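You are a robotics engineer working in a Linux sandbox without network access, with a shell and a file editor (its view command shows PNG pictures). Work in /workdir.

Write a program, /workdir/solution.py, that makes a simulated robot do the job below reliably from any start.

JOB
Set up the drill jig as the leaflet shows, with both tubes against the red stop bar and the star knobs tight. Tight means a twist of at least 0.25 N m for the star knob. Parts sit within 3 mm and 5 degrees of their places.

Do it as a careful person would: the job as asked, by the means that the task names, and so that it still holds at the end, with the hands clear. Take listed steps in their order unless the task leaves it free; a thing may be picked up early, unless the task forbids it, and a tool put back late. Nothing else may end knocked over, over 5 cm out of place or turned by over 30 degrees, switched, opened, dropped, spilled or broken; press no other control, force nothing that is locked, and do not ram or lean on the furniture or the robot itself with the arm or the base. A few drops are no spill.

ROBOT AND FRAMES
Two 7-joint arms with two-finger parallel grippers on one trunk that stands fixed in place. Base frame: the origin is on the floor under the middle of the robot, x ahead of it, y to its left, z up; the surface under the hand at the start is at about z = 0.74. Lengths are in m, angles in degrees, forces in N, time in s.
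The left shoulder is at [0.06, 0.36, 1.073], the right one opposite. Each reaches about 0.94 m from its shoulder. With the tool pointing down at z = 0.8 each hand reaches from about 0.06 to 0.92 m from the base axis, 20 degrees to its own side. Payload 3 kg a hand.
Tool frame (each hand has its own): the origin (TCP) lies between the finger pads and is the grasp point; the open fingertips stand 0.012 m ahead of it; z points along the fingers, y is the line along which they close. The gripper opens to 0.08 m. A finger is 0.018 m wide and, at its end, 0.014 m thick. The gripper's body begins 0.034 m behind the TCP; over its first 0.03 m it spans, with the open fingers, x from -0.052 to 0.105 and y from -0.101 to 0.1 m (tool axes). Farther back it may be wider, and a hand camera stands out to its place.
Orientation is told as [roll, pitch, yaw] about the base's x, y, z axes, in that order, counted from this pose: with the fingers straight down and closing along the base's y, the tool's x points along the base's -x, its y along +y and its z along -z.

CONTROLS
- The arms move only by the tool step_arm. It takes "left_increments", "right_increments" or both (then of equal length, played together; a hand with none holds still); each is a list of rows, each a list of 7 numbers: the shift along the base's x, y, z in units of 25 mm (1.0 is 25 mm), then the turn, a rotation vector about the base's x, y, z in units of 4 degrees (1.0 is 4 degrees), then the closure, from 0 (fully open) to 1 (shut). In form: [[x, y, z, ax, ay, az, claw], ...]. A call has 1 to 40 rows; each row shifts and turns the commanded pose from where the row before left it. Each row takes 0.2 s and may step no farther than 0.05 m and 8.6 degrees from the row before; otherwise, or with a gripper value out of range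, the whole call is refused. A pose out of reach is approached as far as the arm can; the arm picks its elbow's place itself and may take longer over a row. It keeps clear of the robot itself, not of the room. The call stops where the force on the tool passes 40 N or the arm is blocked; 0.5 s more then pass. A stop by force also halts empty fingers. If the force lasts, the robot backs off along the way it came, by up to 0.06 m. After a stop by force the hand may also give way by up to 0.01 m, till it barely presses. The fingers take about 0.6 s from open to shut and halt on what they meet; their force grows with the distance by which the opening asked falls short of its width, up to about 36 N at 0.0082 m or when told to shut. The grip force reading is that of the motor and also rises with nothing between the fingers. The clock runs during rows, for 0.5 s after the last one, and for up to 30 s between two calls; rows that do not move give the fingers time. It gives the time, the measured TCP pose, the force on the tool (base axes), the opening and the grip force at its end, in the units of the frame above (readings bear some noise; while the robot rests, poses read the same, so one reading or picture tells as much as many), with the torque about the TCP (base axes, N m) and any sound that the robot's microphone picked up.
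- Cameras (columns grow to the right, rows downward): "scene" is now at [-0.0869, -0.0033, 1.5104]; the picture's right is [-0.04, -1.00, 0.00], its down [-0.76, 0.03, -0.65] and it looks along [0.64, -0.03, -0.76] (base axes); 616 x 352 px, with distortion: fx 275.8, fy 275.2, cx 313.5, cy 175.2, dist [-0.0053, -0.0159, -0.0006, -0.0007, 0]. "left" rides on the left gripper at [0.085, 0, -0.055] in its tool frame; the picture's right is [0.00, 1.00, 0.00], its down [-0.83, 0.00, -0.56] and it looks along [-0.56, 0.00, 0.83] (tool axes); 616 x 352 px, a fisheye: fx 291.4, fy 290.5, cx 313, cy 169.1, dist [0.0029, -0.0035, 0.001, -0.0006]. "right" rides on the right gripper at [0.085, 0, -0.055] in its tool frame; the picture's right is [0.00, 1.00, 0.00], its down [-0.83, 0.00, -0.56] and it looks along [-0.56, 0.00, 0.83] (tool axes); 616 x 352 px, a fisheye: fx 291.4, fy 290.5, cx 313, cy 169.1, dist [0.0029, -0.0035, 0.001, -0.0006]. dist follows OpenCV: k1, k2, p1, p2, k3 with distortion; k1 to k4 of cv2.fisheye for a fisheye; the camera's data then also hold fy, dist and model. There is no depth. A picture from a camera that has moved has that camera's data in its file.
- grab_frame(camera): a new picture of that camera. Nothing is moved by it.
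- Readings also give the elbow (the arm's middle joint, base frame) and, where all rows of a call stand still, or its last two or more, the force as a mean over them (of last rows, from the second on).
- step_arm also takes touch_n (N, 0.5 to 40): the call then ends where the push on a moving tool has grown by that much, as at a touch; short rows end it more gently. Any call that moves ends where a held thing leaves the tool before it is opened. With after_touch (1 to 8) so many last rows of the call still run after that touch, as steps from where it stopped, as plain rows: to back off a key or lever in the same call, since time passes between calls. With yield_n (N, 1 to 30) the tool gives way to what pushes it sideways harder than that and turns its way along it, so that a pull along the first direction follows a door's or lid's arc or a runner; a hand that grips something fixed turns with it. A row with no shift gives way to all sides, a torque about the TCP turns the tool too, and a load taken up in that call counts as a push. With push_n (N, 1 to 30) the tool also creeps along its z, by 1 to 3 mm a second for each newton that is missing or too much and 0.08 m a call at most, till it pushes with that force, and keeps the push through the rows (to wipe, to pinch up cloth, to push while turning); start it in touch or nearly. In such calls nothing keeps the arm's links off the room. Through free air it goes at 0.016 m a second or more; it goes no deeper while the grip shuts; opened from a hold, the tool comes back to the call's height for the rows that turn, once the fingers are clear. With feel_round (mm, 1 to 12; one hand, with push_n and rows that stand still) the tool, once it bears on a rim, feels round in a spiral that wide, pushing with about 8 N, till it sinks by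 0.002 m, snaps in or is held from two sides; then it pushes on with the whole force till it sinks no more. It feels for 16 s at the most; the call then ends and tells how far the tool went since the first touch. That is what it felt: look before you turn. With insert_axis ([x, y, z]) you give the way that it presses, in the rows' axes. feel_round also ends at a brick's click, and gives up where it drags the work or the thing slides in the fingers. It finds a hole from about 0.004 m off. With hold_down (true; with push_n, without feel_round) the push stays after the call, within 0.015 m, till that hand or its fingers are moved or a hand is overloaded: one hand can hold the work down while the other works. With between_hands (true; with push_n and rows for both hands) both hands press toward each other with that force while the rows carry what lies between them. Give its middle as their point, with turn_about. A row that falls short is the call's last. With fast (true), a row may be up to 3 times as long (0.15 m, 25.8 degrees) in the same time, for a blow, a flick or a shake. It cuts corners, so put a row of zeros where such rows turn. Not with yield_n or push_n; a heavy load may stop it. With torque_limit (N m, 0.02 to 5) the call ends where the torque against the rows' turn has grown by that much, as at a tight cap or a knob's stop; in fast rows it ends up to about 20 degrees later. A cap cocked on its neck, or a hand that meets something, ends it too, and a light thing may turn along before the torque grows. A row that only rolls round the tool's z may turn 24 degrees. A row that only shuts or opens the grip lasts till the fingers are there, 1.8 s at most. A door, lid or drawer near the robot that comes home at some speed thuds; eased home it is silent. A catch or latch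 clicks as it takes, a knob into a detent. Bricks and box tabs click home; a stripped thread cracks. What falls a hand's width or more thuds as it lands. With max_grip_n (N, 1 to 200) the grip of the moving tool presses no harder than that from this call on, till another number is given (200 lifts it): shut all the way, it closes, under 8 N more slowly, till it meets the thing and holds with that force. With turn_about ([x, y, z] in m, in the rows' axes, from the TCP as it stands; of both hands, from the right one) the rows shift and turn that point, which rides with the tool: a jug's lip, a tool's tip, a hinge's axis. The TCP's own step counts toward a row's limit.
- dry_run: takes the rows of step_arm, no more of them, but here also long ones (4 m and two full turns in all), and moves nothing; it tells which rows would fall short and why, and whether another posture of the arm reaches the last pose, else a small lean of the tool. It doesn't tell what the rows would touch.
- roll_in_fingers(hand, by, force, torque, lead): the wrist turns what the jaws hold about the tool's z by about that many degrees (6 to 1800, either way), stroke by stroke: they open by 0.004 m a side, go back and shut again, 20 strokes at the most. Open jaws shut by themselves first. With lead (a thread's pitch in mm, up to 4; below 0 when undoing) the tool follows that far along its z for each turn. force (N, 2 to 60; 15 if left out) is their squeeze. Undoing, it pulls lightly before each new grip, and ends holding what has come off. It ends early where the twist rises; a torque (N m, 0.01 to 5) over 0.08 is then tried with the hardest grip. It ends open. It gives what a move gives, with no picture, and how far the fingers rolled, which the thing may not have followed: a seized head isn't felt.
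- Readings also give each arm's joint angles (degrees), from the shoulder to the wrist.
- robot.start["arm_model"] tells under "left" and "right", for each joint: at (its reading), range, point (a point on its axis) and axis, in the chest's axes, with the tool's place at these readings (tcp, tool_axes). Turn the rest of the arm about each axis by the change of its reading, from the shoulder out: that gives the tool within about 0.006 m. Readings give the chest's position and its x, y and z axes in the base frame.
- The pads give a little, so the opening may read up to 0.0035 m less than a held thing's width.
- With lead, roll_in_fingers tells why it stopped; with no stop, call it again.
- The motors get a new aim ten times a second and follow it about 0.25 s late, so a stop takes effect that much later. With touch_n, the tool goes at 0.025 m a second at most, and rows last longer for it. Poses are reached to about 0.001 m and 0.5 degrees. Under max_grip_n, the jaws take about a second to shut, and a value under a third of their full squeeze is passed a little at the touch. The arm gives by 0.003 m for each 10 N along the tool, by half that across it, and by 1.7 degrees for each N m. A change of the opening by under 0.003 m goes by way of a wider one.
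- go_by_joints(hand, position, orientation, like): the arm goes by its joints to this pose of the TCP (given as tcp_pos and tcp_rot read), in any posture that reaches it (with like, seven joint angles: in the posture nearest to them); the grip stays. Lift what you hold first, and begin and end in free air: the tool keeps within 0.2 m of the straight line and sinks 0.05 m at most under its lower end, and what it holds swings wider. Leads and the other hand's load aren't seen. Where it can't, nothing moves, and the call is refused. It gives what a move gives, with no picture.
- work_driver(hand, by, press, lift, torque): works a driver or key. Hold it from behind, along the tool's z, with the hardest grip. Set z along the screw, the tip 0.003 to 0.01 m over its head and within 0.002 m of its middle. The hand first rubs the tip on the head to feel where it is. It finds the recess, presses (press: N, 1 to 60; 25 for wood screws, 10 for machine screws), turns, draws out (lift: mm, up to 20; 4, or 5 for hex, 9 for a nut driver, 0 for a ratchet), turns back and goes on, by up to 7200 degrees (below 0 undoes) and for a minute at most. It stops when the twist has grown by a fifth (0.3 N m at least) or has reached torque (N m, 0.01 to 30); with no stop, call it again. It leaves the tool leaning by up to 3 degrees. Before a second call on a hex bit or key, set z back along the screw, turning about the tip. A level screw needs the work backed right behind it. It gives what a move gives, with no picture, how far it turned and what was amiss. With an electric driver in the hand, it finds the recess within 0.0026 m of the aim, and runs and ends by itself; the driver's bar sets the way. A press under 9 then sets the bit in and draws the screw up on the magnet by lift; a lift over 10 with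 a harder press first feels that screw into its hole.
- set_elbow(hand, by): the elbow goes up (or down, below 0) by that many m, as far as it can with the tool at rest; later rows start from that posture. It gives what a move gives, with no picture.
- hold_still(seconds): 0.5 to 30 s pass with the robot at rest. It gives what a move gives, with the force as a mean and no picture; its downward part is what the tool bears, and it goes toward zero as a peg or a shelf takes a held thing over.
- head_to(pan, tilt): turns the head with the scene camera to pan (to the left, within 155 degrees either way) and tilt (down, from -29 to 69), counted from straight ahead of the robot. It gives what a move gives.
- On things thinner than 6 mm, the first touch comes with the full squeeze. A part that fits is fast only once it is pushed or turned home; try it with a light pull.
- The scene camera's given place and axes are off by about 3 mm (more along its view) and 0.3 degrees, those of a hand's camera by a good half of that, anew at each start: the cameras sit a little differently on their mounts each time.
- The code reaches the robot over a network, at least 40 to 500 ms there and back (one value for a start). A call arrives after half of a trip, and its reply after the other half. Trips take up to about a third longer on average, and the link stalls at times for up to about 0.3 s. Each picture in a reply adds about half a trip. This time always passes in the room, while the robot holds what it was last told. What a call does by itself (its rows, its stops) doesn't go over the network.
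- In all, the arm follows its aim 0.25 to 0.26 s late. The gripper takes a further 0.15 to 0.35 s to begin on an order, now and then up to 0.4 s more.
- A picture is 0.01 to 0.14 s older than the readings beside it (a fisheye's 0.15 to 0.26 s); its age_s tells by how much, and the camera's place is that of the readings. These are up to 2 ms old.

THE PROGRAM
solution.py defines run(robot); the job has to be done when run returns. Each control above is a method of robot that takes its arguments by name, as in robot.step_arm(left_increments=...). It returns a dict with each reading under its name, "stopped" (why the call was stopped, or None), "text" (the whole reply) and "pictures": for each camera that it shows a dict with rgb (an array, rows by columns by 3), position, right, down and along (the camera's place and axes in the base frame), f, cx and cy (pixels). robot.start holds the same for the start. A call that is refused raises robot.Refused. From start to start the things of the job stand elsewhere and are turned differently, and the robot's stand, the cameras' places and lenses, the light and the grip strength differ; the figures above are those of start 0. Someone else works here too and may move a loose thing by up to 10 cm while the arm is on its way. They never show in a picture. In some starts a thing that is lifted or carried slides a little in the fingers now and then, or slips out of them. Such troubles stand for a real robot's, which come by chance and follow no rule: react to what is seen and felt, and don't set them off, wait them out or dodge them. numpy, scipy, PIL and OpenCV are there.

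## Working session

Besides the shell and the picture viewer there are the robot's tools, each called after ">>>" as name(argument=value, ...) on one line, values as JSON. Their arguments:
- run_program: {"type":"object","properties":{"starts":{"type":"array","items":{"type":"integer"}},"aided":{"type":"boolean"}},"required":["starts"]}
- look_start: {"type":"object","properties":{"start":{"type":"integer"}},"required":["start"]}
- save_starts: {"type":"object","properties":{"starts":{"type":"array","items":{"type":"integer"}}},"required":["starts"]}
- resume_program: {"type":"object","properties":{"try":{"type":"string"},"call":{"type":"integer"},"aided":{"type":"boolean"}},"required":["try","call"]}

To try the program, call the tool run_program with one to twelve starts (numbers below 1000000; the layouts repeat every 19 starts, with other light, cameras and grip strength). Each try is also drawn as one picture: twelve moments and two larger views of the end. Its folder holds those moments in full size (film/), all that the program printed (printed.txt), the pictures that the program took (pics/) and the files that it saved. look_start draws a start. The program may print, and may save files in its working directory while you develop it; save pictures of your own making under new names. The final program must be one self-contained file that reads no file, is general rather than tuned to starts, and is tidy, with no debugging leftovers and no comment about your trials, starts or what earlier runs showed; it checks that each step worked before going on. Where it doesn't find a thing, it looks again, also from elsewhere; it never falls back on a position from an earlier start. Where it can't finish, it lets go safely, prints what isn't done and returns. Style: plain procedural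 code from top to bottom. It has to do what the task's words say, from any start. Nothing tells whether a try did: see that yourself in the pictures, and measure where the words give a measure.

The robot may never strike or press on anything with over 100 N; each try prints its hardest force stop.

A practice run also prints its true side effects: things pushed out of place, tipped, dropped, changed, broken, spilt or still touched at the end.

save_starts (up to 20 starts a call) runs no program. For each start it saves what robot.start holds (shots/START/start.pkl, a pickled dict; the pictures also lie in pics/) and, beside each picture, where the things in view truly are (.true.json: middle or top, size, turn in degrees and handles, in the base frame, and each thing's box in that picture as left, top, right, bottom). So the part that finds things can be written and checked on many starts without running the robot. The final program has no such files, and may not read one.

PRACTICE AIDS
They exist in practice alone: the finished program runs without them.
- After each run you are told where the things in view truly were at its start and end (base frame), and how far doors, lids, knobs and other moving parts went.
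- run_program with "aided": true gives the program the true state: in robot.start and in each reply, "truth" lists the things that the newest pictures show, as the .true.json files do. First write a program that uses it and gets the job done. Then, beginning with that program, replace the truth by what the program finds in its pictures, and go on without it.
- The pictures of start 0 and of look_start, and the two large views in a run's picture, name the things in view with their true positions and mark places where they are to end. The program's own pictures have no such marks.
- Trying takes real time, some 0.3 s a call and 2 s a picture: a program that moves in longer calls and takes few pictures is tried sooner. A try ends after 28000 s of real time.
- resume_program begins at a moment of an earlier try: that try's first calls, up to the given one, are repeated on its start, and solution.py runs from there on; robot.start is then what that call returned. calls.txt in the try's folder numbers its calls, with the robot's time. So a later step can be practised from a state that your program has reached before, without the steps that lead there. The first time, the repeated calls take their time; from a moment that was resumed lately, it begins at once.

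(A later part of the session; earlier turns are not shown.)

>>> run_program(starts=[20,22,24,25,29,30,33,37], aided=true)

```text
start 20: the program ran to its end; ended at 1073 s after 463 calls; force stops 0; side effects: none; picture: runs/016_start20/film.png
truly, at the start (base frame, m): tube saddle middle [0.487, 0.212, 0.755], turned -178.0 degrees; tube saddle middle [0.53, 0.329, 0.755], turned 45.0 degrees; tube saddle middle [0.549, 0.153, 0.755], turned 167.0 degrees; tube saddle middle [0.564, 0.45, 0.755], turned -31.0 degrees; stop bar middle [0.63, 0.345, 0.762], turned -148.0 degrees; undrilled tube middle [0.69, -0.2, 0.77], turned -90.0 degrees; undrilled tube middle [0.75, -0.2, 0.77], turned -90.0 degrees; clamp strap middle [0.77, 0.298, 0.748], turned 12.0 degrees; drill bush middle [0.483, -0.015, 0.751], turned 10.0 degrees; drill bush middle [0.836, -0.099, 0.751], turned -85.0 degrees; clamp strap middle [0.537, 0.608, 0.748], turned -53.0 degrees; drill bush middle [0.806, 0.054, 0.751], turned -63.0 degrees; drill bush middle [0.763, 0.019, 0.751], turned 67.0 degrees; star knob middle [0.546, -0.01, 0.758], turned 99.0 degrees; star knob middle [0.475, -0.168, 0.758], turned 168.0 degrees
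truly, at the end (base frame, m): tube saddle middle [0.704, 0.18, 0.771], turned 90.0 degrees; tube saddle middle [0.636, 0.02, 0.771], turned -90.0 degrees; tube saddle middle [0.704, 0.02, 0.771], turned 90.0 degrees; tube saddle middle [0.636, 0.18, 0.771], turned 90.0 degrees; stop bar middle [0.67, 0.21, 0.779], turned 90.0 degrees; undrilled tube middle [0.704, 0.101, 0.79], turned -90.0 degrees; undrilled tube middle [0.636, 0.102, 0.79], turned -90.0 degrees; clamp strap middle [0.67, 0.142, 0.806], turned -90.0 degrees; drill bush middle [0.704, 0.143, 0.815], turned -20.0 degrees; drill bush middle [0.637, 0.142, 0.815], turned -55.0 degrees; clamp strap middle [0.67, 0.058, 0.806], turned -89.0 degrees; drill bush middle [0.636, 0.058, 0.815], turned -79.0 degrees; drill bush middle [0.705, 0.059, 0.815], turned -128.0 degrees; star knob middle [0.67, 0.142, 0.833], turned -126.0 degrees; star knob middle [0.67, 0.058, 0.833], turned 162.0 degrees
3 885s] step_arm {'touch_n': 5} P[-194.2, -268.5, 20.1][-0.0, -0.2, 17.9] F[0.4, 0.1, 0.2] T[0.0, 0.01, -0.04] op53.8 g0  
  [444 887s] pick_up  -> P[0.2, 0.0, 36.1][-180.0, 0.0, -90.0] cpu0.1
  [445 887s] in hand star knob moved [-0.7  0.  -0.3] [ 0.  -0.2 -0. ] score 0.16 P[-194.3, -268.5, 20.0][-0.0, 0.3, 17.9] F[0.3, 0.2, 0.1] T[-0.02, 0.03, 0.0] op36.3 g22
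  [445 887s]    TRUE in hand [-1.3 -1.1 -0.5] tilt 0 yaw 168.0
  [445 887s] carry 
    [446 887s] dry_run: right hand would fall short: row 21, 22, 23, 24, 25, 26 (row 21: joint 7 at its end (1 is at the shoulder); short by 0.004 m and 2.0 degrees; another posture of the arm reaches the last pose)
    [447 887s] dry_run: right hand would fall short: row 22, 23, 24, 25, 26 (row 22: joint 7 at its end (1 is at the shoulder); short by 0.043 m and 7.0 degrees; another posture of the arm reaches the last pose)
    [448 887s] dry_run: right hand would fall short: row 22, 23, 24, 25, 26 (row 22: joint 7 at its end (1 is at the shoulder); short by 0.031 m and 7.0 degrees; another posture of the arm reaches the last pose)
  [451 900s] carry  -> True cpu0.0
  [452 900s] in hand star knob moved [0.1 0.2 1.1] [ 0.1 -0.1  0. ] score 0.43 P[2.3, -42.9, 125.0][-0.1, -0.4, -149.7] F[0.8, -1.4, 0.3] T[0.07, 0.0, 0.0] op36.3 g22
  [452 900s]    TRUE in hand [2.  1.9 0.8] tilt 1 yaw 1.0
  [452 900s] screw_on 
    [454 903s] step_arm {'touch_n': 4} P[-0.4, -42.2, 102.8][0.1, 0.1, -150.2] F[0.0, 0.1, 0.4] T[0.03, 0.0, -0.01] op35.9 g22 STOP stopped in row 4 (right hand): touch 
    [455 968s] roll_in_fingers {'hand': 'right', 'by': 1800, 'lead': 1.25, 'torque': 0.45, 'force': 20} P[-0.4, -42.0, 99.6][-0.4, -0.2, -81.1] F[-0.1, 1.0, -0.3] T[0.01, 0.01, 0.0] op54.9 g0  {'fingers rolled': 1190.0, 'strokes': 7}
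    [456 1029s] roll_in_fingers {'hand': 'right', 'by': 1800, 'lead': 1.25, 'torque': 0.45, 'force': 20} P[-0.2, -42.1, 97.3][0.7, 0.2, -71.7] F[1.1, 0.6, 0.3] T[0.0, 0.03, 0.02] op54.9 g0  {'fingers rolled': 890.0, 'strokes': 6}
    [457 1064s] roll_in_fingers {'hand': 'right', 'by': 1800, 'lead': 1.25, 'torque': 0.45, 'force': 20} P[-0.1, -41.7, 96.0][-0.5, -0.5, 57.4] F[0.1, -0.4, 0.6] T[-0.01, 0.0, -0.01] op55.1 g0 STOP the twist at the wrist rose to the torque asked for {'fingers rolled': 285.0, 'strokes': 4}
  [457 1064s] screw_on  -> True cpu0.1
  [461 1068s] refit star knob fitted moved [-0.7 -0.   0. ] [  0.    0.  -11.7] score 0.48 P[667.9, 58.8, 814.8][0.0, -0.0, 108.2]
[461 1068s] do_step  -> True cpu0.5

start 22: the program ran to its end; ended at 343 s after 238 calls; force stops 1, the hardest at 40 N; side effects: none; picture: runs/016_start22/film.png
truly, at the start (base frame, m): tube saddle middle [0.34, 0.2, 0.755], turned -180.0 degrees; tube saddle middle [0.449, 0.465, 0.755], turned 62.0 degrees; tube saddle middle [0.276, 0.353, 0.755], turned 37.0 degrees; tube saddle middle [0.438, 0.259, 0.755], turned 46.0 degrees; stop bar middle [0.617, 0.186, 0.762], turned -161.0 degrees; undrilled tube middle [0.49, -0.25, 0.77], turned -90.0 degrees; undrilled tube middle [0.55, -0.25, 0.77], turned -90.0 degrees; clamp strap middle [0.357, 0.377, 0.748], turned 168.0 degrees; drill bush middle [0.616, 0.038, 0.751], turned -170.0 degrees; drill bush middle [0.316, -0.021, 0.751], turned -114.0 degrees; clamp strap middle [0.57, 0.391, 0.748], turned 177.0 degrees; drill bush middle [0.365, 0.069, 0.751], turned 112.0 degrees; drill bush middle [0.294, 0.048, 0.751], turned -5.0 degrees; star knob middle [0.304, -0.253, 0.758], turned 9.0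 degrees; star knob middle [0.284, -0.36, 0.758], turned -10.0 degrees; supply carton middle [0.825, -0.41, 0.79], turned -94.0 degrees
truly, at the end (base frame, m): tube saddle middle [0.436, 0.13, 0.771], turned 90.0 degrees; tube saddle middle [0.504, 0.13, 0.771], turned 90.0 degrees; tube saddle middle [0.276, 0.353, 0.755], turned 37.0 degrees; tube saddle middle [0.504, -0.03, 0.771], turned 90.0 degrees; stop bar middle [0.617, 0.186, 0.762], turned -161.0 degrees; undrilled tube middle [0.49, -0.25, 0.77], turned -90.0 degrees; undrilled tube middle [0.55, -0.25, 0.77], turned -90.0 degrees; clamp strap middle [0.357, 0.377, 0.748], turned 168.0 degrees; drill bush middle [0.616, 0.038, 0.751], turned -170.0 degrees; drill bush middle [0.316, -0.021, 0.751], turned -114.0 degrees; clamp strap middle [0.57, 0.391, 0.748], turned 177.0 degrees; drill bush middle [0.365, 0.069, 0.751], turned 112.0 degrees; drill bush middle [0.294, 0.048, 0.751], turned -5.0 degrees; star knob middle [0.304, -0.253, 0.758], turned 9.0 degrees; star knob middle [0.284, -0.36, 0.758], turned -10.0 degrees

[171 261s] do_step (saddle, -34, -80, 0, 90)
  [171 261s] plan  -> (saddle:looseP[277.3, 352.2, 740.0][-0.0, 0.0, 37.0], {right c5.0 w44 P[277.3, 352.2, 757.5][0.0, 0.0, 127.0]}, {right c0.0 w31 P[437.3, -30.2, 773.5][-0.0, -0.0, -0.0]}, True) cpu0.2
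  [171 261s] pick_up 
    [175 268s] REFUSED go_by_joints it found no way there; nothing moved
    [176 268s] REFUSED go_by_joints it found no way there; nothing moved
  [176 268s] pick_up  -> None cpu0.0
  [176 268s] find_again 
  [184 277s] find_again  -> None cpu1.6
  [184 277s] plan  -> (saddle:looseP[277.5, 352.3, 740.0][-0.0, 0.0, 37.0], {right c5.0 w44 P[277.5, 352.3, 757.5][0.0, 0.0, 127.0]}, {right c0.0 w31 P[437.3, -30.2, 773.5][-0.0, -0.0, -0.0]}, True) cpu0.1
  [184 277s] pick_up 
    [188 283s] REFUSED go_by_joints it found no way there; nothing moved
    [189 283s] REFUSED go_by_joints it found no way there; nothing moved
  [189 283s] pick_up  -> None cpu0.0
  [189 283s] find_again 
  [197 293s] find_again  -> None cpu1.7
  [197 293s] plan  -> (saddle:looseP[277.5, 352.2, 740.0][-0.0, 0.0, 37.1], {right c5.0 w44 P[277.5, 352.2, 757.5][0.0, 0.0, 127.1]}, {right c0.0 w31 P[437.3, -30.2, 773.5][-0.0, -0.0, -0.0]}, True) cpu0.2
  [197 293s] pick_up 
    [201 298s] REFUSED go_by_joints it found no way there; nothing moved
    [202 298s] REFUSED go_by_joints it found no way there; nothing moved
  [202 298s] pick_up  -> None cpu0.1
  [202 298s] find_again 
  [210 308s] find_again  -> None cpu1.7
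  [210 308s] plan  -> (saddle:looseP[277.7, 352.3, 740.0][-0.0, 0.0, 37.1], {right c5.0 w44 P[277.7, 352.3, 757.5][0.0, 0.0, 127.1]}, {right c0.0 w31 P[437.3, -30.2, 773.5][-0.0, -0.0, -0.0]}, True) cpu0.2
  [210 308s] pick_up 
    [214 314s] REFUSED go_by_joints it found no way there; nothing moved
    [215 314s] REFUSED go_by_joints it found no way there; nothing moved
  [215 314s] pick_up  -> None cpu0.0
  [215 314s] find_again 
  [223 323s] find_again  -> None cpu1.7
  [223 323s] plan  -> (saddle:looseP[277.8, 352.4, 740.0][-0.0, 0.0, 37.1], {right c5.0 w44 P[277.8, 352.4, 757.5][0.0, 0.0, 127.1]}, {right c0.0 w31 P[437.3, -30.2, 773.5][-0.0, -0.0, -0.0]}, True) cpu0.2
  [223 323s] pick_up 
    [227 329s] REFUSED go_by_joints it found no way there; nothing moved
    [228 329s] REFUSED go_by_joints it found no way there; nothing moved
  [228 329s] pick_up  -> None cpu0.0
  [228 329s] find_again 
  [236 338s] find_again  -> None cpu1.7
[236 338s] do_step  -> False cpu9.5
Not done: ('saddle', -34, -80, 0, 90)

start 24: the program ran to its end; ended at 1052 s after 431 calls; force stops 0; side effects: none; picture: runs/016_start24/film.png
truly, at the start (base frame, m): tube saddle middle [0.539, 0.316, 0.755], turned -82.0 degrees; tube saddle middle [0.637, 0.396, 0.755], turned -68.0 degrees; tube saddle middle [0.54, 0.431, 0.755], turned -167.0 degrees; tube saddle middle [0.419, 0.213, 0.755], turned 51.0 degrees; stop bar middle [0.739, 0.281, 0.762], turned 152.0 degrees; undrilled tube middle [0.64, -0.2, 0.77], turned -90.0 degrees; undrilled tube middle [0.826, -0.328, 0.753], turned 30.0 degrees; clamp strap middle [0.606, 0.575, 0.748], turned -102.0 degrees; drill bush middle [0.433, -0.115, 0.751], turned -127.0 degrees; drill bush middle [0.431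, -0.071, 0.751], turned -180.0 degrees; clamp strap middle [0.423, 0.451, 0.748], turned 158.0 degrees; drill bush middle [0.459, 0.118, 0.751], turned 144.0 degrees; drill bush middle [0.779, -0.123, 0.751], turned -66.0 degrees; star knob middle [0.508, -0.114, 0.763], turned 133.0 degrees; star knob middle [0.487, -0.294, 0.758], turned 61.0 degrees
truly, at the end (base frame, m): tube saddle middle [0.586, 0.18, 0.771], turned -90.0 degrees; tube saddle middle [0.586, 0.02, 0.771], turned -90.0 degrees; tube saddle middle [0.654, 0.18, 0.771], turned 90.0 degrees; tube saddle middle [0.654, 0.02, 0.771], turned 90.0 degrees; stop bar middle [0.62, 0.209, 0.778], turned 90.0 degrees; undrilled tube middle [0.654, 0.101, 0.79], turned -90.0 degrees; undrilled tube middle [0.586, 0.101, 0.79], turned 90.0 degrees; clamp strap middle [0.62, 0.059, 0.806], turned 90.0 degrees; drill bush middle [0.586, 0.143, 0.815], turned -145.0 degrees; drill bush middle [0.654, 0.143, 0.815], turned -105.0 degrees; clamp strap middle [0.62, 0.143, 0.806], turned -90.0 degrees; drill bush middle [0.655, 0.059, 0.815], turned 143.0 degrees; drill bush middle [0.587, 0.058, 0.815], turned -35.0 degrees; star knob middle [0.62, 0.142, 0.833], turned -23.0 degrees; star knob middle [0.62, 0.058, 0.833], turned -116.0 degrees
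 'strokes': 5}
  [403 840s] screw_on  -> True cpu0.1
  [407 844s] refit star knob fitted moved [0.6 0.1 0. ] [ 0.  -0.  -6.6] score 0.65 P[619.4, 142.9, 814.9][-0.1, -0.0, 98.4]
[407 844s] do_step  -> True cpu0.5
[407 844s] do_step (star knob, 0, -42, 58.7, 0)
  [407 844s] plan  -> (star knob:looseP[485.4, -293.3, 740.2][0.0, -0.0, 1.4], {right c0.0 w54 P[485.4, -293.3, 775.7][-0.0, -0.0, 91.4]}, {right c0.0 w41 P[618.8, 58.8, 850.4][-0.1, -0.0, 120.0]}, True) cpu0.1
  [407 844s] pick_up 
    [413 854s] refit star knob loose moved [-0.6 -0.5  0. ] [ 0.  -0.  -0.6] score 0.68 P[484.9, -293.9, 740.2][0.0, -0.0, 0.8]
    [415 859s] step_arm {'touch_n': 5} P[-134.2, -394.9, 19.6][-0.1, 0.2, 90.8] F[0.4, 0.7, 0.7] T[0.02, -0.01, -0.02] op53.2 g0  
  [416 860s] pick_up  -> P[-0.3, 0.0, 35.3][-180.0, 0.0, -90.0] cpu0.1
  [417 860s] in hand star knob moved [-0.8 -0.2 -0.1] [-0.1 -0.2 -0. ] score 0.15 P[-134.3, -394.9, 19.5][-0.1, 0.2, 90.8] F[0.1, -0.2, 0.6] T[0.0, -0.02, -0.01] op35.9 g28
  [417 860s]    TRUE in hand [ 0.1 -2.4 -0.4] tilt 0 yaw 61.0
  [417 860s] carry 
  [419 868s] carry  -> True cpu0.0
  [420 868s] in hand star knob moved [0.5 0.1 0.4] [-0.1  0.2  0. ] score 0.45 P[0.9, -42.1, 125.1][-0.0, -0.1, 119.8] F[0.6, -0.4, -1.2] T[0.04, 0.01, -0.02] op35.9 g28
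  [420 868s]    TRUE in hand [ 1.5 -1.   0.6] tilt 0 yaw 90.0
  [420 868s] screw_on 
    [422 871s] step_arm {'touch_n': 4} P[-0.5, -42.5, 101.7][0.1, 0.0, 120.3] F[-0.6, -0.6, 0.6] T[-0.03, 0.0, -0.01] op35.9 g28 STOP stopped in row 3 (right hand): touch 
    [423 938s] roll_in_fingers {'hand': 'right', 'by': 1800, 'lead': 1.25, 'torque': 0.45, 'force': 20} P[-0.7, -42.0, 97.9][-0.8, -0.0, -80.4] F[-0.2, 0.3, -0.8] T[-0.03, 0.02, -0.03] op55.5 g0  {'fingers rolled': 1100.0, 'strokes': 7}
    [424 1005s] roll_in_fingers {'hand': 'right', 'by': 1800, 'lead': 1.25, 'torque': 0.45, 'force': 20} P[-0.9, -41.5, 94.7][0.0, -0.0, -81.0] F[0.1, 0.5, 0.0] T[0.02, 0.02, 0.0] op55.5 g0  {'fingers rolled': 900.0, 'strokes': 6}
    [425 1044s] roll_in_fingers {'hand': 'right', 'by': 1800, 'lead': 1.25, 'torque': 0.45, 'force': 20} P[-0.7, -41.9, 93.7][-0.2, -0.4, -51.3] F[0.0, 0.1, -0.3] T[0.0, 0.0, -0.01] op55.7 g0 STOP the twist at the wrist rose to the torque asked for {'fingers rolled': 320.0, 'strokes': 4}
  [425 1044s] screw_on  -> True cpu0.1
  [429 1048s] refit star knob fitted moved [ 2.4 -1.5 -0. ] [-0.  -0.   0.7] score 0.39 P[621.2, 57.3, 814.9][0.0, -0.1, 30.8]
[429 1048s] do_step  -> True cpu0.4

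start 25: the program ran to its end; ended at 1212 s after 519 calls; force stops 0; side effects: none; picture: runs/016_start25/film.png
truly, at the start (base frame, m): tube saddle middle [0.48, 0.487, 0.755], turned -105.0 degrees; tube saddle middle [0.562, 0.46, 0.755], turned 144.0 degrees; tube saddle middle [0.54, 0.577, 0.755], turned -74.0 degrees; tube saddle middle [0.577, 0.346, 0.755], turned -98.0 degrees; stop bar middle [0.727, 0.324, 0.762], turned 90.0 degrees; undrilled tube middle [0.69, -0.15, 0.77], turned -90.0 degrees; undrilled tube middle [0.75, -0.15, 0.77], turned -90.0 degrees; clamp strap middle [0.65, 0.553, 0.748], turned -117.0 degrees; drill bush middle [0.575, 0.224, 0.751], turned 123.0 degrees; drill bush middle [0.567, -0.026, 0.749], turned 34.0 degrees; clamp strap middle [0.766, 0.399, 0.748], turned 133.0 degrees; drill bush middle [0.579, 0.09, 0.751], turned 98.0 degrees; drill bush middle [0.457, 0.058, 0.751], turned -35.0 degrees; star knob middle [0.512, 0.01, 0.758], turned 16.0 degrees; star knob middle [0.475, -0.14, 0.758], turned -62.0 degrees
truly, at the end (base frame, m): tube saddle middle [0.704, 0.07, 0.771], turned -90.0 degrees; tube saddle middle [0.636, 0.07, 0.771], turned 90.0 degrees; tube saddle middle [0.704, 0.23, 0.771], turned -90.0 degrees; tube saddle middle [0.636, 0.23, 0.771], turned 90.0 degrees; stop bar middle [0.67, 0.259, 0.779], turned 90.0 degrees; undrilled tube middle [0.704, 0.151, 0.79], turned -90.0 degrees; undrilled tube middle [0.636, 0.151, 0.79], turned -90.0 degrees; clamp strap middle [0.67, 0.192, 0.806], turned -94.0 degrees; drill bush middle [0.704, 0.19, 0.815], turned -25.0 degrees; drill bush middle [0.636, 0.195, 0.815], turned -127.0 degrees; clamp strap middle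 [0.669, 0.108, 0.806], turned 91.0 degrees; drill bush middle [0.635, 0.107, 0.815], turned -96.0 degrees; drill bush middle [0.703, 0.109, 0.815], turned 66.0 degrees; star knob middle [0.67, 0.192, 0.833], turned -102.0 degrees; star knob middle [0.67, 0.108, 0.833], turned -79.0 degrees
 P[-195.6, -289.6, 21.1][0.0, -0.1, 27.2] F[1.1, 0.7, 0.4] T[0.0, 0.0, -0.02] op53.5 g0  
  [501 1016s] pick_up  -> P[0.2, 0.0, 36.0][-180.0, 0.0, -90.0] cpu0.1
  [502 1016s] in hand star knob moved [-0.9  0.2 -0.3] [ 0.1 -0.1 -0. ] score 0.14 P[-195.5, -288.6, 20.0][0.1, 0.4, 27.2] F[0.8, -0.2, 0.6] T[0.02, -0.01, 0.0] op35.9 g27
  [502 1016s]    TRUE in hand [-0.6  1.6 -0.3] tilt 0 yaw -62.0
  [502 1016s] carry 
    [503 1016s] dry_run: right hand would fall short: row 21, 22, 23, 24, 25, 26 (row 21: joint 7 at its end (1 is at the shoulder); short by 0.013 m and 6.0 degrees; another posture of the arm reaches the last pose)
    [504 1016s] dry_run: right hand would fall short: row 21, 22, 23, 24, 25, 26 (row 21: joint 7 at its end (1 is at the shoulder); short by 0.012 m and 4.0 degrees; another posture of the arm reaches the last pose)
    [505 1016s] dry_run: right hand would fall short: row 21, 22, 23, 24, 25, 26 (row 21: joint 7 at its end (1 is at the shoulder); short by 0.014 m and 3.0 degrees; another posture of the arm reaches the last pose)
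  [507 1025s] carry  -> True cpu0.0
  [508 1025s] in hand star knob moved [-0.1 -0.  -0.7] [-0.1 -0.  -0. ] score 0.44 P[0.0, -41.2, 126.1][-0.3, -0.3, -149.9] F[0.1, -0.3, -0.3] T[0.02, 0.0, 0.01] op35.9 g27
  [508 1025s]    TRUE in hand [ 0.1 -1.3  0.2] tilt 1 yaw 121.0
  [508 1025s] screw_on 
    [510 1029s] step_arm {'touch_n': 4} P[0.2, -41.9, 102.4][0.3, 0.1, -149.9] F[0.4, 0.1, 0.0] T[0.03, 0.0, 0.02] op35.9 g27 STOP stopped in row 4 (right hand): touch 
    [511 1098s] roll_in_fingers {'hand': 'right', 'by': 1800, 'lead': 1.25, 'torque': 0.45, 'force': 20} P[0.5, -41.5, 99.8][-0.7, 0.0, -71.4] F[0.2, -0.2, -0.3] T[0.01, -0.01, 0.01] op55.3 g0  {'fingers rolled': 1180.0, 'strokes': 7}
    [512 1163s] roll_in_fingers {'hand': 'right', 'by': 1800, 'lead': 1.25, 'torque': 0.45, 'force': 20} P[0.2, -42.8, 97.6][0.5, 0.2, -71.7] F[-0.6, -0.2, 0.3] T[0.0, -0.04, 0.02] op55.3 g0  {'fingers rolled': 900.0, 'strokes': 6}
    [513 1202s] roll_in_fingers {'hand': 'right', 'by': 1800, 'lead': 1.25, 'torque': 0.45, 'force': 20} P[0.3, -41.7, 96.2][-0.2, -0.4, 55.8] F[-0.1, 0.3, 0.4] T[-0.01, -0.05, -0.03] op55.4 g0 STOP the twist at the wrist rose to the torque asked for {'fingers rolled': 276.0, 'strokes': 4}
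  [513 1202s] screw_on  -> True cpu0.1
  [517 1207s] refit star knob fitted moved [-0.2  0.9  0. ] [ -0.    0.  -13.7] score 0.54 P[670.0, 107.5, 815.0][-0.0, 0.0, 106.5]
[517 1207s] do_step  -> True cpu0.5

start 29: the program ran to its end; ended at 1081 s after 473 calls; force stops 0; side effects: none; picture: runs/016_start29/film.png
truly, at the start (base frame, m): tube saddle middle [0.708, 0.383, 0.755], turned 160.0 degrees; tube saddle middle [0.43, 0.024, 0.755], turned 99.0 degrees; tube saddle middle [0.485, 0.321, 0.755], turned -179.0 degrees; tube saddle middle [0.431, 0.12, 0.755], turned -81.0 degrees; stop bar middle [0.636, 0.201, 0.762], turned -91.0 degrees; undrilled tube middle [0.59, -0.3, 0.77], turned -90.0 degrees; undrilled tube middle [0.65, -0.3, 0.77], turned -90.0 degrees; clamp strap middle [0.697, 0.113, 0.748], turned 42.0 degrees; drill bush middle [0.462, -0.21, 0.756], turned 92.0 degrees; drill bush middle [0.362, -0.321, 0.751], turned -5.0 degrees; clamp strap middle [0.492, 0.203, 0.748], turned -119.0 degrees; drill bush middle [0.392, -0.125, 0.751], turned -41.0 degrees; drill bush middle [0.446, -0.104, 0.751], turned 5.0 degrees; star knob middle [0.387, -0.198, 0.758], turned -169.0 degrees; star knob middle [0.392, -0.392, 0.758], turned -116.0 degrees
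truly, at the end (base frame, m): tube saddle middle [0.604, 0.08, 0.771], turned 90.0 degrees; tube saddle middle [0.536, -0.08, 0.771], turned -90.0 degrees; tube saddle middle [0.536, 0.08, 0.771], turned 90.0 degrees; tube saddle middle [0.604, -0.08, 0.771], turned -90.0 degrees; stop bar middle [0.57, 0.109, 0.779], turned -90.0 degrees; undrilled tube middle [0.536, 0.001, 0.79], turned -90.0 degrees; undrilled tube middle [0.604, 0.001, 0.79], turned -90.0 degrees; clamp strap middle [0.569, -0.042, 0.807], turned 91.0 degrees; drill bush middle [0.603, 0.042, 0.815], turned -67.0 degrees; drill bush middle [0.535, 0.041, 0.815], turned 99.0 degrees; clamp strap middle [0.57, 0.042, 0.807], turned 90.0 degrees; drill bush middle [0.536, -0.043, 0.815], turned -114.0 degrees; drill bush middle [0.604, -0.042, 0.815], turned 169.0 degrees; star knob middle [0.57, 0.042, 0.833], turned 20.0 degrees; star knob middle [0.57, -0.042, 0.833], turned 13.0 degrees

  [440 853s] screw_on  -> True cpu0.1
  [444 857s] refit star knob fitted moved [0.6 0.4 0. ] [  0.   -0.  -10.8] score 0.48 P[570.9, 43.2, 814.6][0.0, -0.0, -145.9]
[444 857s] do_step  -> True cpu0.5
[444 857s] do_step (star knob, 0, -42, 58.7, 0)
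  [444 857s] plan  -> (star knob:looseP[392.5, -391.8, 739.9][-0.0, -0.0, 5.7], {right c1.5 w54 P[392.5, -391.8, 775.4][-0.0, -0.0, 35.7]}, {right c0.0 w41 P[570.1, -41.1, 850.1][-0.0, -0.0, -60.1]}, True) cpu0.1
  [444 857s] pick_up 
    [449 864s] refit star knob loose moved [0.1 0.3 0. ] [ 0.  -0.  -0.3] score 0.89 P[392.6, -391.5, 739.9][0.0, -0.0, 5.4]
    [454 871s] step_arm {'touch_n': 5} P[-178.1, -393.4, 20.3][0.2, -0.2, 35.5] F[0.5, -0.7, -1.0] T[0.01, -0.03, 0.01] op53.8 g0  
  [456 874s] pick_up  -> P[0.1, 0.0, 35.7][-180.0, 0.0, -90.0] cpu0.1
  [457 874s] in hand star knob moved [-0.3 -0.  -0. ] [-0.1  0.4  0. ] score 0.15 P[-176.9, -392.7, 19.4][0.1, -0.2, 35.5] F[0.3, -0.8, -0.2] T[-0.02, 0.02, -0.01] op35.9 g33
  [457 874s]    TRUE in hand [ 0.5 -1.2 -0.6] tilt 0 yaw -116.0
  [457 874s] carry 
  [459 880s] carry  -> True cpu0.0
  [460 880s] in hand star knob moved [-0.6 -0.  -0.5] [-0.  -0.2  0. ] score 0.33 P[-0.2, -42.3, 125.0][0.0, -0.2, -60.0] F[0.0, 0.2, -1.2] T[-0.01, -0.03, 0.01] op35.9 g33
  [460 880s]    TRUE in hand [-2.  -1.2 -0.3] tilt 0 yaw 148.0
  [460 880s] screw_on 
    [464 885s] step_arm {'touch_n': 4} P[0.5, -41.1, 102.9][-0.1, 0.4, -60.0] F[1.3, 2.9, -2.6] T[0.0, 0.03, 0.01] op35.9 g33 STOP stopped in row 4 (right hand): touch 
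    [465 950s] roll_in_fingers {'hand': 'right', 'by': 1800, 'lead': 1.25, 'torque': 0.45, 'force': 20} P[0.6, -41.5, 99.4][-0.2, 0.3, -99.9] F[0.8, -0.7, 0.4] T[0.02, -0.02, -0.02] op55.5 g0  {'fingers rolled': 940.0, 'strokes': 6}
    [466 1015s] roll_in_fingers {'hand': 'right', 'by': 1800, 'lead': 1.25, 'torque': 0.45, 'force': 20} P[0.2, -41.8, 96.6][0.2, 0.0, -100.1] F[-0.5, 0.1, -0.4] T[-0.01, -0.03, -0.01] op55.2 g0  {'fingers rolled': 900.0, 'strokes': 6}
    [467 1074s] roll_in_fingers {'hand': 'right', 'by': 1800, 'lead': 1.25, 'torque': 0.45, 'force': 20} P[0.1, -41.6, 94.2][-0.2, -0.6, 28.9] F[0.7, 0.2, -0.7] T[-0.02, -0.03, 0.0] op54.8 g0 STOP the twist at the wrist rose to the torque asked for {'fingers rolled': 414.0, 'strokes': 6}
  [467 1074s] screw_on  -> True cpu0.1
  [471 1078s] refit star knob fitted moved [-0.6 -0.4  0. ] [  0.    0.  -14.2] score 0.59 P[569.6, -41.6, 814.6][0.0, -0.0, -164.3]
[471 1078s] do_step  -> True cpu0.5

start 30: the program ran to its end; ended at 926 s after 507 calls; force stops 0; side effects: none; picture: runs/016_start30/film.png
truly, at the start (base frame, m): tube saddle middle [0.558, 0.358, 0.755], turned 94.0 degrees; tube saddle middle [0.44, 0.117, 0.755], turned 57.0 degrees; tube saddle middle [0.777, 0.51, 0.755], turned 55.0 degrees; tube saddle middle [0.604, 0.239, 0.755], turned 106.0 degrees; stop bar middle [0.755, 0.154, 0.762], turned 16.0 degrees; undrilled tube middle [0.515, -0.197, 0.757], turned 92.0 degrees; undrilled tube middle [0.7, -0.25, 0.77], turned -90.0 degrees; clamp strap middle [0.452, 0.279, 0.748], turned 9.0 degrees; drill bush middle [0.49, 0.179, 0.751], turned 176.0 degrees; drill bush middle [0.606, -0.392, 0.751], turned 0.0 degrees; clamp strap middle [0.568, 0.54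, 0.748], turned -136.0 degrees; drill bush middle [0.468, -0.052, 0.751], turned -144.0 degrees; drill bush middle [0.425, -0.041, 0.751], turned 9.0 degrees; star knob middle [0.398, -0.16, 0.758], turned 66.0 degrees; star knob middle [0.462, -0.256, 0.758], turned -140.0 degrees
truly, at the end (base frame, m): tube saddle middle [0.654, -0.03, 0.771], turned -90.0 degrees; tube saddle middle [0.654, 0.13, 0.771], turned 90.0 degrees; tube saddle middle [0.586, 0.13, 0.771], turned 90.0 degrees; tube saddle middle [0.688, 0.023, 0.768], turned 32.0 degrees; stop bar middle [0.755, 0.154, 0.762], turned 16.0 degrees; undrilled tube middle [0.515, -0.197, 0.757], turned 92.0 degrees; undrilled tube middle [0.7, -0.25, 0.77], turned -90.0 degrees; clamp strap middle [0.452, 0.279, 0.748], turned 9.0 degrees; drill bush middle [0.49, 0.179, 0.751], turned 176.0 degrees; drill bush middle [0.606, -0.392, 0.751], turned 0.0 degrees; clamp strap middle [0.568, 0.54, 0.748], turned -136.0 degrees; drill bush middle [0.468, -0.052, 0.751], turned -144.0 degrees; drill bush middle [0.425, -0.041, 0.751], turned 9.0 degrees; star knob middle [0.398, -0.16, 0.758], turned 66.0 degrees; star knob middle [0.462, -0.256, 0.758], turned -140.0 degrees
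-> True cpu0.0
  [472 868s] refit saddle fitted moved [0.1 0.5 0. ] [-0.  -0.  -0.3] score 0.63 P[654.6, -30.8, 756.2][0.0, -0.0, -90.4]
[472 868s] do_step  -> True cpu114.5
[472 868s] do_step (saddle, -34, 80, 0, 90)
  [472 868s] plan  -> (saddle:looseP[839.7, 526.8, 740.2][-0.0, 0.0, 70.4], {left c1.1 w44 P[838.6, 527.2, 757.5][-0.0, -15.0, -19.6]}, {left c1.1 w31 P[585.5, 128.8, 773.5][-0.0, -15.0, -0.1]}, True) cpu0.1
  [472 868s] pick_up 
    [477 878s] refit saddle loose moved [-1.2  0.2  0. ] [-0.  -0.  -0.3] score 0.75 P[838.5, 527.0, 740.2][-0.0, 0.0, 70.1]
    [482 886s] step_arm {'touch_n': 5} P[216.5, 479.9, 2.1][-0.1, -14.8, -19.7] F[-0.5, -1.4, 0.0] T[0.01, -0.02, 0.01] op43.5 g0  
  [486 891s] pick_up  -> P[3.2, -0.0, 16.3][165.0, 0.0, -90.0] cpu0.1
  [487 891s] in hand saddle moved [-0.  -0.3 -1.1] [ 0.   0.  -0.1] score 0.50 P[216.4, 479.5, 0.6][0.1, -15.2, -20.2] F[0.2, -0.2, -0.6] T[0.02, 0.03, 0.04] op23.9 g40
  [487 891s]    TRUE in hand [-0.   0.5  0.2] tilt 0 yaw 70.0
  [487 891s] carry 
  [489 899s] carry  -> True cpu0.0
  [490 899s] in hand saddle moved [ 0.1 -0.2  0.5] [-0.   0.6 -0.1] score 0.40 P[-35.3, 79.6, 46.4][0.1, -15.1, 0.2] F[-0.5, -0.7, -1.4] T[-0.01, 0.0, -0.01] op23.9 g40
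  [490 899s]    TRUE in hand [ 0.5 -0.1  0.9] tilt 0 yaw 90.0
  [490 899s] press_home 
    [493 903s] step_arm {'touch_n': 6} P[-35.1, 81.0, 26.4][-0.1, -15.0, 0.2] F[-0.9, 1.3, -0.4] T[0.04, 0.01, -0.01] op23.9 g40 STOP stopped in row 3 (left hand): touch 
    [494 906s] step_arm {'push_n': 15, 'insert_axis': [0, 0, -1]} P[-35.1, 81.0, 26.3][-0.1, -15.1, 0.2] F[-5.8, 5.8, 13.7] T[0.09, 0.08, -0.06] op23.9 g40  
    [500 912s] step_arm {'touch_n': 6} P[-35.2, 80.1, 27.2][0.1, -14.9, 0.1] F[-2.0, 2.0, -0.3] T[0.01, -0.01, 0.05] op23.9 g40 STOP stopped in row 3 (left hand): touch 
    [501 916s] step_arm {'push_n': 15, 'insert_axis': [0, 0, -1], 'feel_round': 4} P[-35.5, 81.2, 16.6][0.0, -15.2, -0.0] F[0.1, 0.6, 1.1] T[-0.01, -0.07, 0.01] op23.9 g41 STOP stopped in row 8 (left hand): it sank and bears again, or is held from two sides {'the left tool went since the first touch': [-0.0002, 0.0007, -0.0104]}
  [501 916s] press_home  -> True cpu0.0
  [505 920s] refit saddle fitted moved [-1.5 -0.   0. ] [-0.  -0.   0.4] score 0.60 P[585.2, 128.8, 756.2][0.0, -0.0, -89.7]
[505 920s] do_step  -> True cpu0.5
[505 920s] do_step (saddle, -34, -80, 0, 90)
  [505 920s] plan  -> None cpu0.0
[505 920s] do_step  -> False cpu0.0
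Not done: ('saddle', -34, -80, 0, 90)

start 33: the program ran to its end; ended at 1111 s after 536 calls; force stops 0; side effects: none; picture: runs/016_start33/film.png
truly, at the start (base frame, m): tube saddle middle [0.635, 0.324, 0.755], turned -37.0 degrees; tube saddle middle [0.56, 0.385, 0.755], turned -10.0 degrees; tube saddle middle [0.592, 0.58, 0.755], turned 57.0 degrees; tube saddle middle [0.653, 0.411, 0.755], turned -14.0 degrees; stop bar middle [0.774, 0.107, 0.762], turned 20.0 degrees; undrilled tube middle [0.64, -0.2, 0.77], turned -90.0 degrees; undrilled tube middle [0.783, -0.231, 0.755], turned 126.0 degrees; clamp strap middle [0.47, 0.197, 0.748], turned -114.0 degrees; drill bush middle [0.418, 0.058, 0.751], turned 5.0 degrees; drill bush middle [0.684, -0.055, 0.751], turned 73.0 degrees; clamp strap middle [0.558, 0.47, 0.748], turned 74.0 degrees; drill bush middle [0.47, 0.117, 0.751], turned 179.0 degrees; drill bush middle [0.512, -0.03, 0.749], turned 89.0 degrees; star knob middle [0.448, -0.076, 0.758], turned -106.0 degrees; star knob middle [0.466, -0.214, 0.758], turned -175.0 degrees
truly, at the end (base frame, m): tube saddle middle [0.586, 0.18, 0.771], turned 90.0 degrees; tube saddle middle [0.654, 0.02, 0.771], turned -90.0 degrees; tube saddle middle [0.586, 0.02, 0.771], turned -90.0 degrees; tube saddle middle [0.654, 0.18, 0.771], turned 90.0 degrees; stop bar middle [0.62, 0.21, 0.779], turned -90.0 degrees; undrilled tube middle [0.586, 0.102, 0.79], turned -90.0 degrees; undrilled tube middle [0.654, 0.102, 0.79], turned 90.0 degrees; clamp strap middle [0.62, 0.058, 0.807], turned 90.0 degrees; drill bush middle [0.653, 0.143, 0.815], turned -155.0 degrees; drill bush middle [0.585, 0.142, 0.815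], turned 127.0 degrees; clamp strap middle [0.619, 0.142, 0.807], turned -90.0 degrees; drill bush middle [0.654, 0.058, 0.815], turned -1.0 degrees; drill bush middle [0.586, 0.058, 0.815], turned -67.0 degrees; star knob middle [0.62, 0.142, 0.833], turned -26.0 degrees; star knob middle [0.62, 0.058, 0.833], turned -156.0 degrees
_arm {'touch_n': 5} P[-153.8, -313.4, 20.4][0.4, 0.1, 156.0] F[-0.7, 0.3, 0.1] T[-0.05, 0.02, 0.0] op53.7 g0  
  [517 920s] pick_up  -> P[-0.5, 0.0, 35.2][-180.0, 0.0, -90.0] cpu0.1
  [518 920s] in hand star knob moved [ 0.4  0.1 -0.9] [ 0.   1.4 -0. ] score 0.40 P[-153.4, -313.7, 18.9][-0.3, 0.3, 155.4] F[-0.5, -0.2, 0.5] T[-0.02, 0.02, 0.0] op36.4 g21
  [518 920s]    TRUE in hand [-1.3  1.  -0.5] tilt 0 yaw -175.0
  [518 920s] carry 
    [519 920s] dry_run: right hand would fall short: row 21, 22, 23, 24, 25, 26 (row 21: joint 7 at its end (1 is at the shoulder); short by 0.011 m and 6.0 degrees; another posture of the arm reaches the last pose)
    [520 920s] dry_run: right hand would fall short: row 22, 23, 24, 25, 26 (row 22: joint 7 at its end (1 is at the shoulder); short by 0.029 m and 6.0 degrees; another posture of the arm reaches the last pose)
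    [521 920s] dry_run: right hand would fall short: row 22, 23, 24, 25, 26 (row 22: joint 7 at its end (1 is at the shoulder); short by 0.01 m and 2.0 degrees; another posture of the arm reaches the last pose)
  [524 932s] carry  -> True cpu0.0
  [525 932s] in hand star knob moved [ 0.5 -0.1  0.8] [-0.  -0.3 -0. ] score 0.42 P[-0.6, -40.1, 125.3][0.2, -0.1, -44.3] F[-0.3, 1.0, -0.6] T[-0.01, -0.03, -0.01] op36.4 g21
  [525 932s]    TRUE in hand [ 1.2 -2.   0.7] tilt 1 yaw -15.0
  [525 932s] screw_on 
    [527 935s] step_arm {'touch_n': 4} P[0.3, -41.4, 101.7][0.3, -0.1, -44.8] F[3.8, 1.2, -2.0] T[0.04, -0.04, 0.04] op36.4 g21 STOP stopped in row 4 (right hand): touch 
    [528 996s] roll_in_fingers {'hand': 'right', 'by': 1800, 'lead': 1.25, 'torque': 0.45, 'force': 20} P[0.8, -41.3, 99.9][0.1, 0.4, -85.3] F[0.6, -0.2, 0.3] T[0.01, -0.02, 0.01] op55.2 g0  {'fingers rolled': 940.0, 'strokes': 6}
    [529 1056s] roll_in_fingers {'hand': 'right', 'by': 1800, 'lead': 1.25, 'torque': 0.45, 'force': 20} P[0.7, -41.7, 96.5][0.3, -0.3, -85.9] F[0.3, 0.4, 0.2] T[0.01, 0.0, 0.02] op55.2 g0  {'fingers rolled': 900.0, 'strokes': 6}
    [530 1103s] roll_in_fingers {'hand': 'right', 'by': 1800, 'lead': 1.25, 'torque': 0.45, 'force': 20} P[0.5, -41.6, 95.8][-0.7, 0.2, 38.4] F[-0.7, 0.7, 0.5] T[-0.01, 0.0, 0.0] op54.9 g0 STOP the twist at the wrist rose to the torque asked for {'fingers rolled': 441.0, 'strokes': 5}
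  [530 1103s] screw_on  -> True cpu0.1
  [534 1107s] refit star knob fitted moved [-0.7  0.1  0. ] [ -0.    0.  -14.1] score 0.56 P[621.0, 57.8, 814.9][0.0, -0.0, -149.1]
[534 1107s] do_step  -> True cpu0.5

start 37: the program ran to its end; ended at 1030 s after 468 calls; force stops 1, the hardest at 40 N; side effects: none; picture: runs/016_start37/film.png
truly, at the start (base frame, m): tube saddle middle [0.464, 0.104, 0.755], turned -150.0 degrees; tube saddle middle [0.509, 0.459, 0.755], turned -12.0 degrees; tube saddle middle [0.437, 0.281, 0.755], turned -76.0 degrees; tube saddle middle [0.471, 0.194, 0.755], turned 113.0 degrees; stop bar middle [0.756, 0.18, 0.762], turned 155.0 degrees; undrilled tube middle [0.64, -0.25, 0.77], turned -90.0 degrees; undrilled tube middle [0.7, -0.25, 0.77], turned -90.0 degrees; clamp strap middle [0.64, 0.496, 0.748], turned 106.0 degrees; drill bush middle [0.526, -0.144, 0.751], turned -12.0 degrees; drill bush middle [0.575, -0.132, 0.751], turned -35.0 degrees; clamp strap middle [0.6, 0.35, 0.748], turned -75.0 degrees; drill bush middle [0.756, -0.197, 0.751], turned -172.0 degrees; drill bush middle [0.41, -0.201, 0.751], turned -121.0 degrees; star knob middle [0.499, -0.2, 0.763], turned -90.0 degrees; star knob middle [0.535, -0.385, 0.758], turned -31.0 degrees
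truly, at the end (base frame, m): tube saddle middle [0.654, 0.13, 0.771], turned -90.0 degrees; tube saddle middle [0.586, 0.13, 0.771], turned 90.0 degrees; tube saddle middle [0.586, -0.03, 0.771], turned 90.0 degrees; tube saddle middle [0.654, -0.03, 0.771], turned 90.0 degrees; stop bar middle [0.62, 0.159, 0.779], turned 90.0 degrees; undrilled tube middle [0.586, 0.051, 0.79], turned -90.0 degrees; undrilled tube middle [0.654, 0.051, 0.79], turned -90.0 degrees; clamp strap middle [0.619, 0.092, 0.807], turned 89.0 degrees; drill bush middle [0.653, 0.092, 0.815], turned -87.0 degrees; drill bush middle [0.585, 0.093, 0.815], turned -169.0 degrees; clamp strap middle [0.619, 0.008, 0.807], turned -90.0 degrees; drill bush middle [0.653, 0.007, 0.815], turned 8.0 degrees; drill bush middle [0.585, 0.008, 0.815], turned 99.0 degrees; star knob middle [0.62, 0.092, 0.833], turned 31.0 degrees; star knob middle [0.62, 0.008, 0.833], turned 54.0 degrees
cpu0.5
[442 827s] do_step (star knob, 0, -42, 58.7, 0)
  [442 827s] plan  -> (star knob:looseP[535.5, -386.5, 740.0][-0.0, -0.0, 27.3], {right c0.0 w54 P[535.5, -386.5, 775.5][-0.0, -0.0, 57.3]}, {right c0.0 w41 P[620.4, 6.7, 850.2][-0.0, -0.0, -59.8]}, True) cpu0.1
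  [442 827s] pick_up 
    [447 834s] refit star knob loose moved [-0.9  0.1  0. ] [0.  0.  2.7] score 0.81 P[534.6, -386.4, 740.0][0.0, -0.0, 30.0]
    [450 841s] step_arm {'touch_n': 5} P[-86.7, -435.5, 19.0][-0.2, -0.1, 59.7] F[-0.1, 0.2, -0.6] T[0.03, 0.06, 0.04] op53.9 g0  {'stops so far': '1, the hardest at 40 N'}
  [453 844s] pick_up  -> P[0.3, 0.0, 35.5][-180.0, 0.0, -90.0] cpu0.1
  [454 844s] in hand star knob moved [-0.5  0.2 -0.4] [0.  0.3 0. ] score 0.15 P[-86.7, -434.6, 19.2][0.3, 0.1, 59.7] F[-0.1, -0.3, 0.5] T[0.04, -0.02, 0.0] op36.0 g22
  [454 844s]    TRUE in hand [-1.8  1.8 -0.6] tilt 0 yaw -32.0
  [454 844s] carry 
  [456 851s] carry  -> True cpu0.0
  [457 851s] in hand star knob moved [ 0.3 -0.1  0.3] [-0.1 -0.2  0. ] score 0.41 P[0.3, -41.5, 125.8][-0.3, -0.1, -59.9] F[-0.4, -0.2, -0.3] T[0.03, -0.01, 0.01] op36.0 g22
  [457 851s]    TRUE in hand [ 1.3 -0.4  0.2] tilt 1 yaw -151.0
  [457 851s] screw_on 
    [459 854s] step_arm {'touch_n': 4} P[-0.0, -41.7, 101.7][0.3, 0.1, -59.9] F[0.2, 0.5, 0.4] T[-0.04, 0.03, -0.06] op36.0 g22 STOP stopped in row 3 (right hand): touch {'stops so far': '1, the hardest at 40 N'}
    [460 915s] roll_in_fingers {'hand': 'right', 'by': 1800, 'lead': 1.25, 'torque': 0.45, 'force': 20} P[0.3, -42.1, 98.8][0.8, 0.7, -90.6] F[0.2, -0.7, -0.2] T[0.02, 0.01, -0.04] op55.1 g0  {'stops so far': '1, the hardest at 40 N', 'fingers rolled': 930.0, 'strokes': 6}
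    [461 976s] roll_in_fingers {'hand': 'right', 'by': 1800, 'lead': 1.25, 'torque': 0.45, 'force': 20} P[0.3, -41.9, 95.9][-0.3, 0.4, -91.0] F[0.0, -1.2, 0.0] T[0.03, -0.01, -0.01] op55.1 g0  {'stops so far': '1, the hardest at 40 N', 'fingers rolled': 900.0, 'strokes': 6}
    [462 1022s] roll_in_fingers {'hand': 'right', 'by': 1800, 'lead': 1.25, 'torque': 0.45, 'force': 20} P[-0.0, -42.4, 94.4][0.5, -0.0, 19.2] F[1.0, 0.4, 0.3] T[0.06, 0.03, -0.01] op55.0 g0 STOP the twist at the wrist rose to the torque asked for {'stops so far': '1, the hardest at 40 N', 'fingers rolled': 466.0, 'strokes': 5}
  [462 1022s] screw_on  -> True cpu0.1
  [466 1026s] refit star knob fitted moved [-0.6  0.3  0. ] [-0.  -0.  15.8] score 0.59 P[619.9, 7.0, 814.7][0.0, -0.0, -134.0]
[466 1026s] do_step  -> True cpu0.5
```

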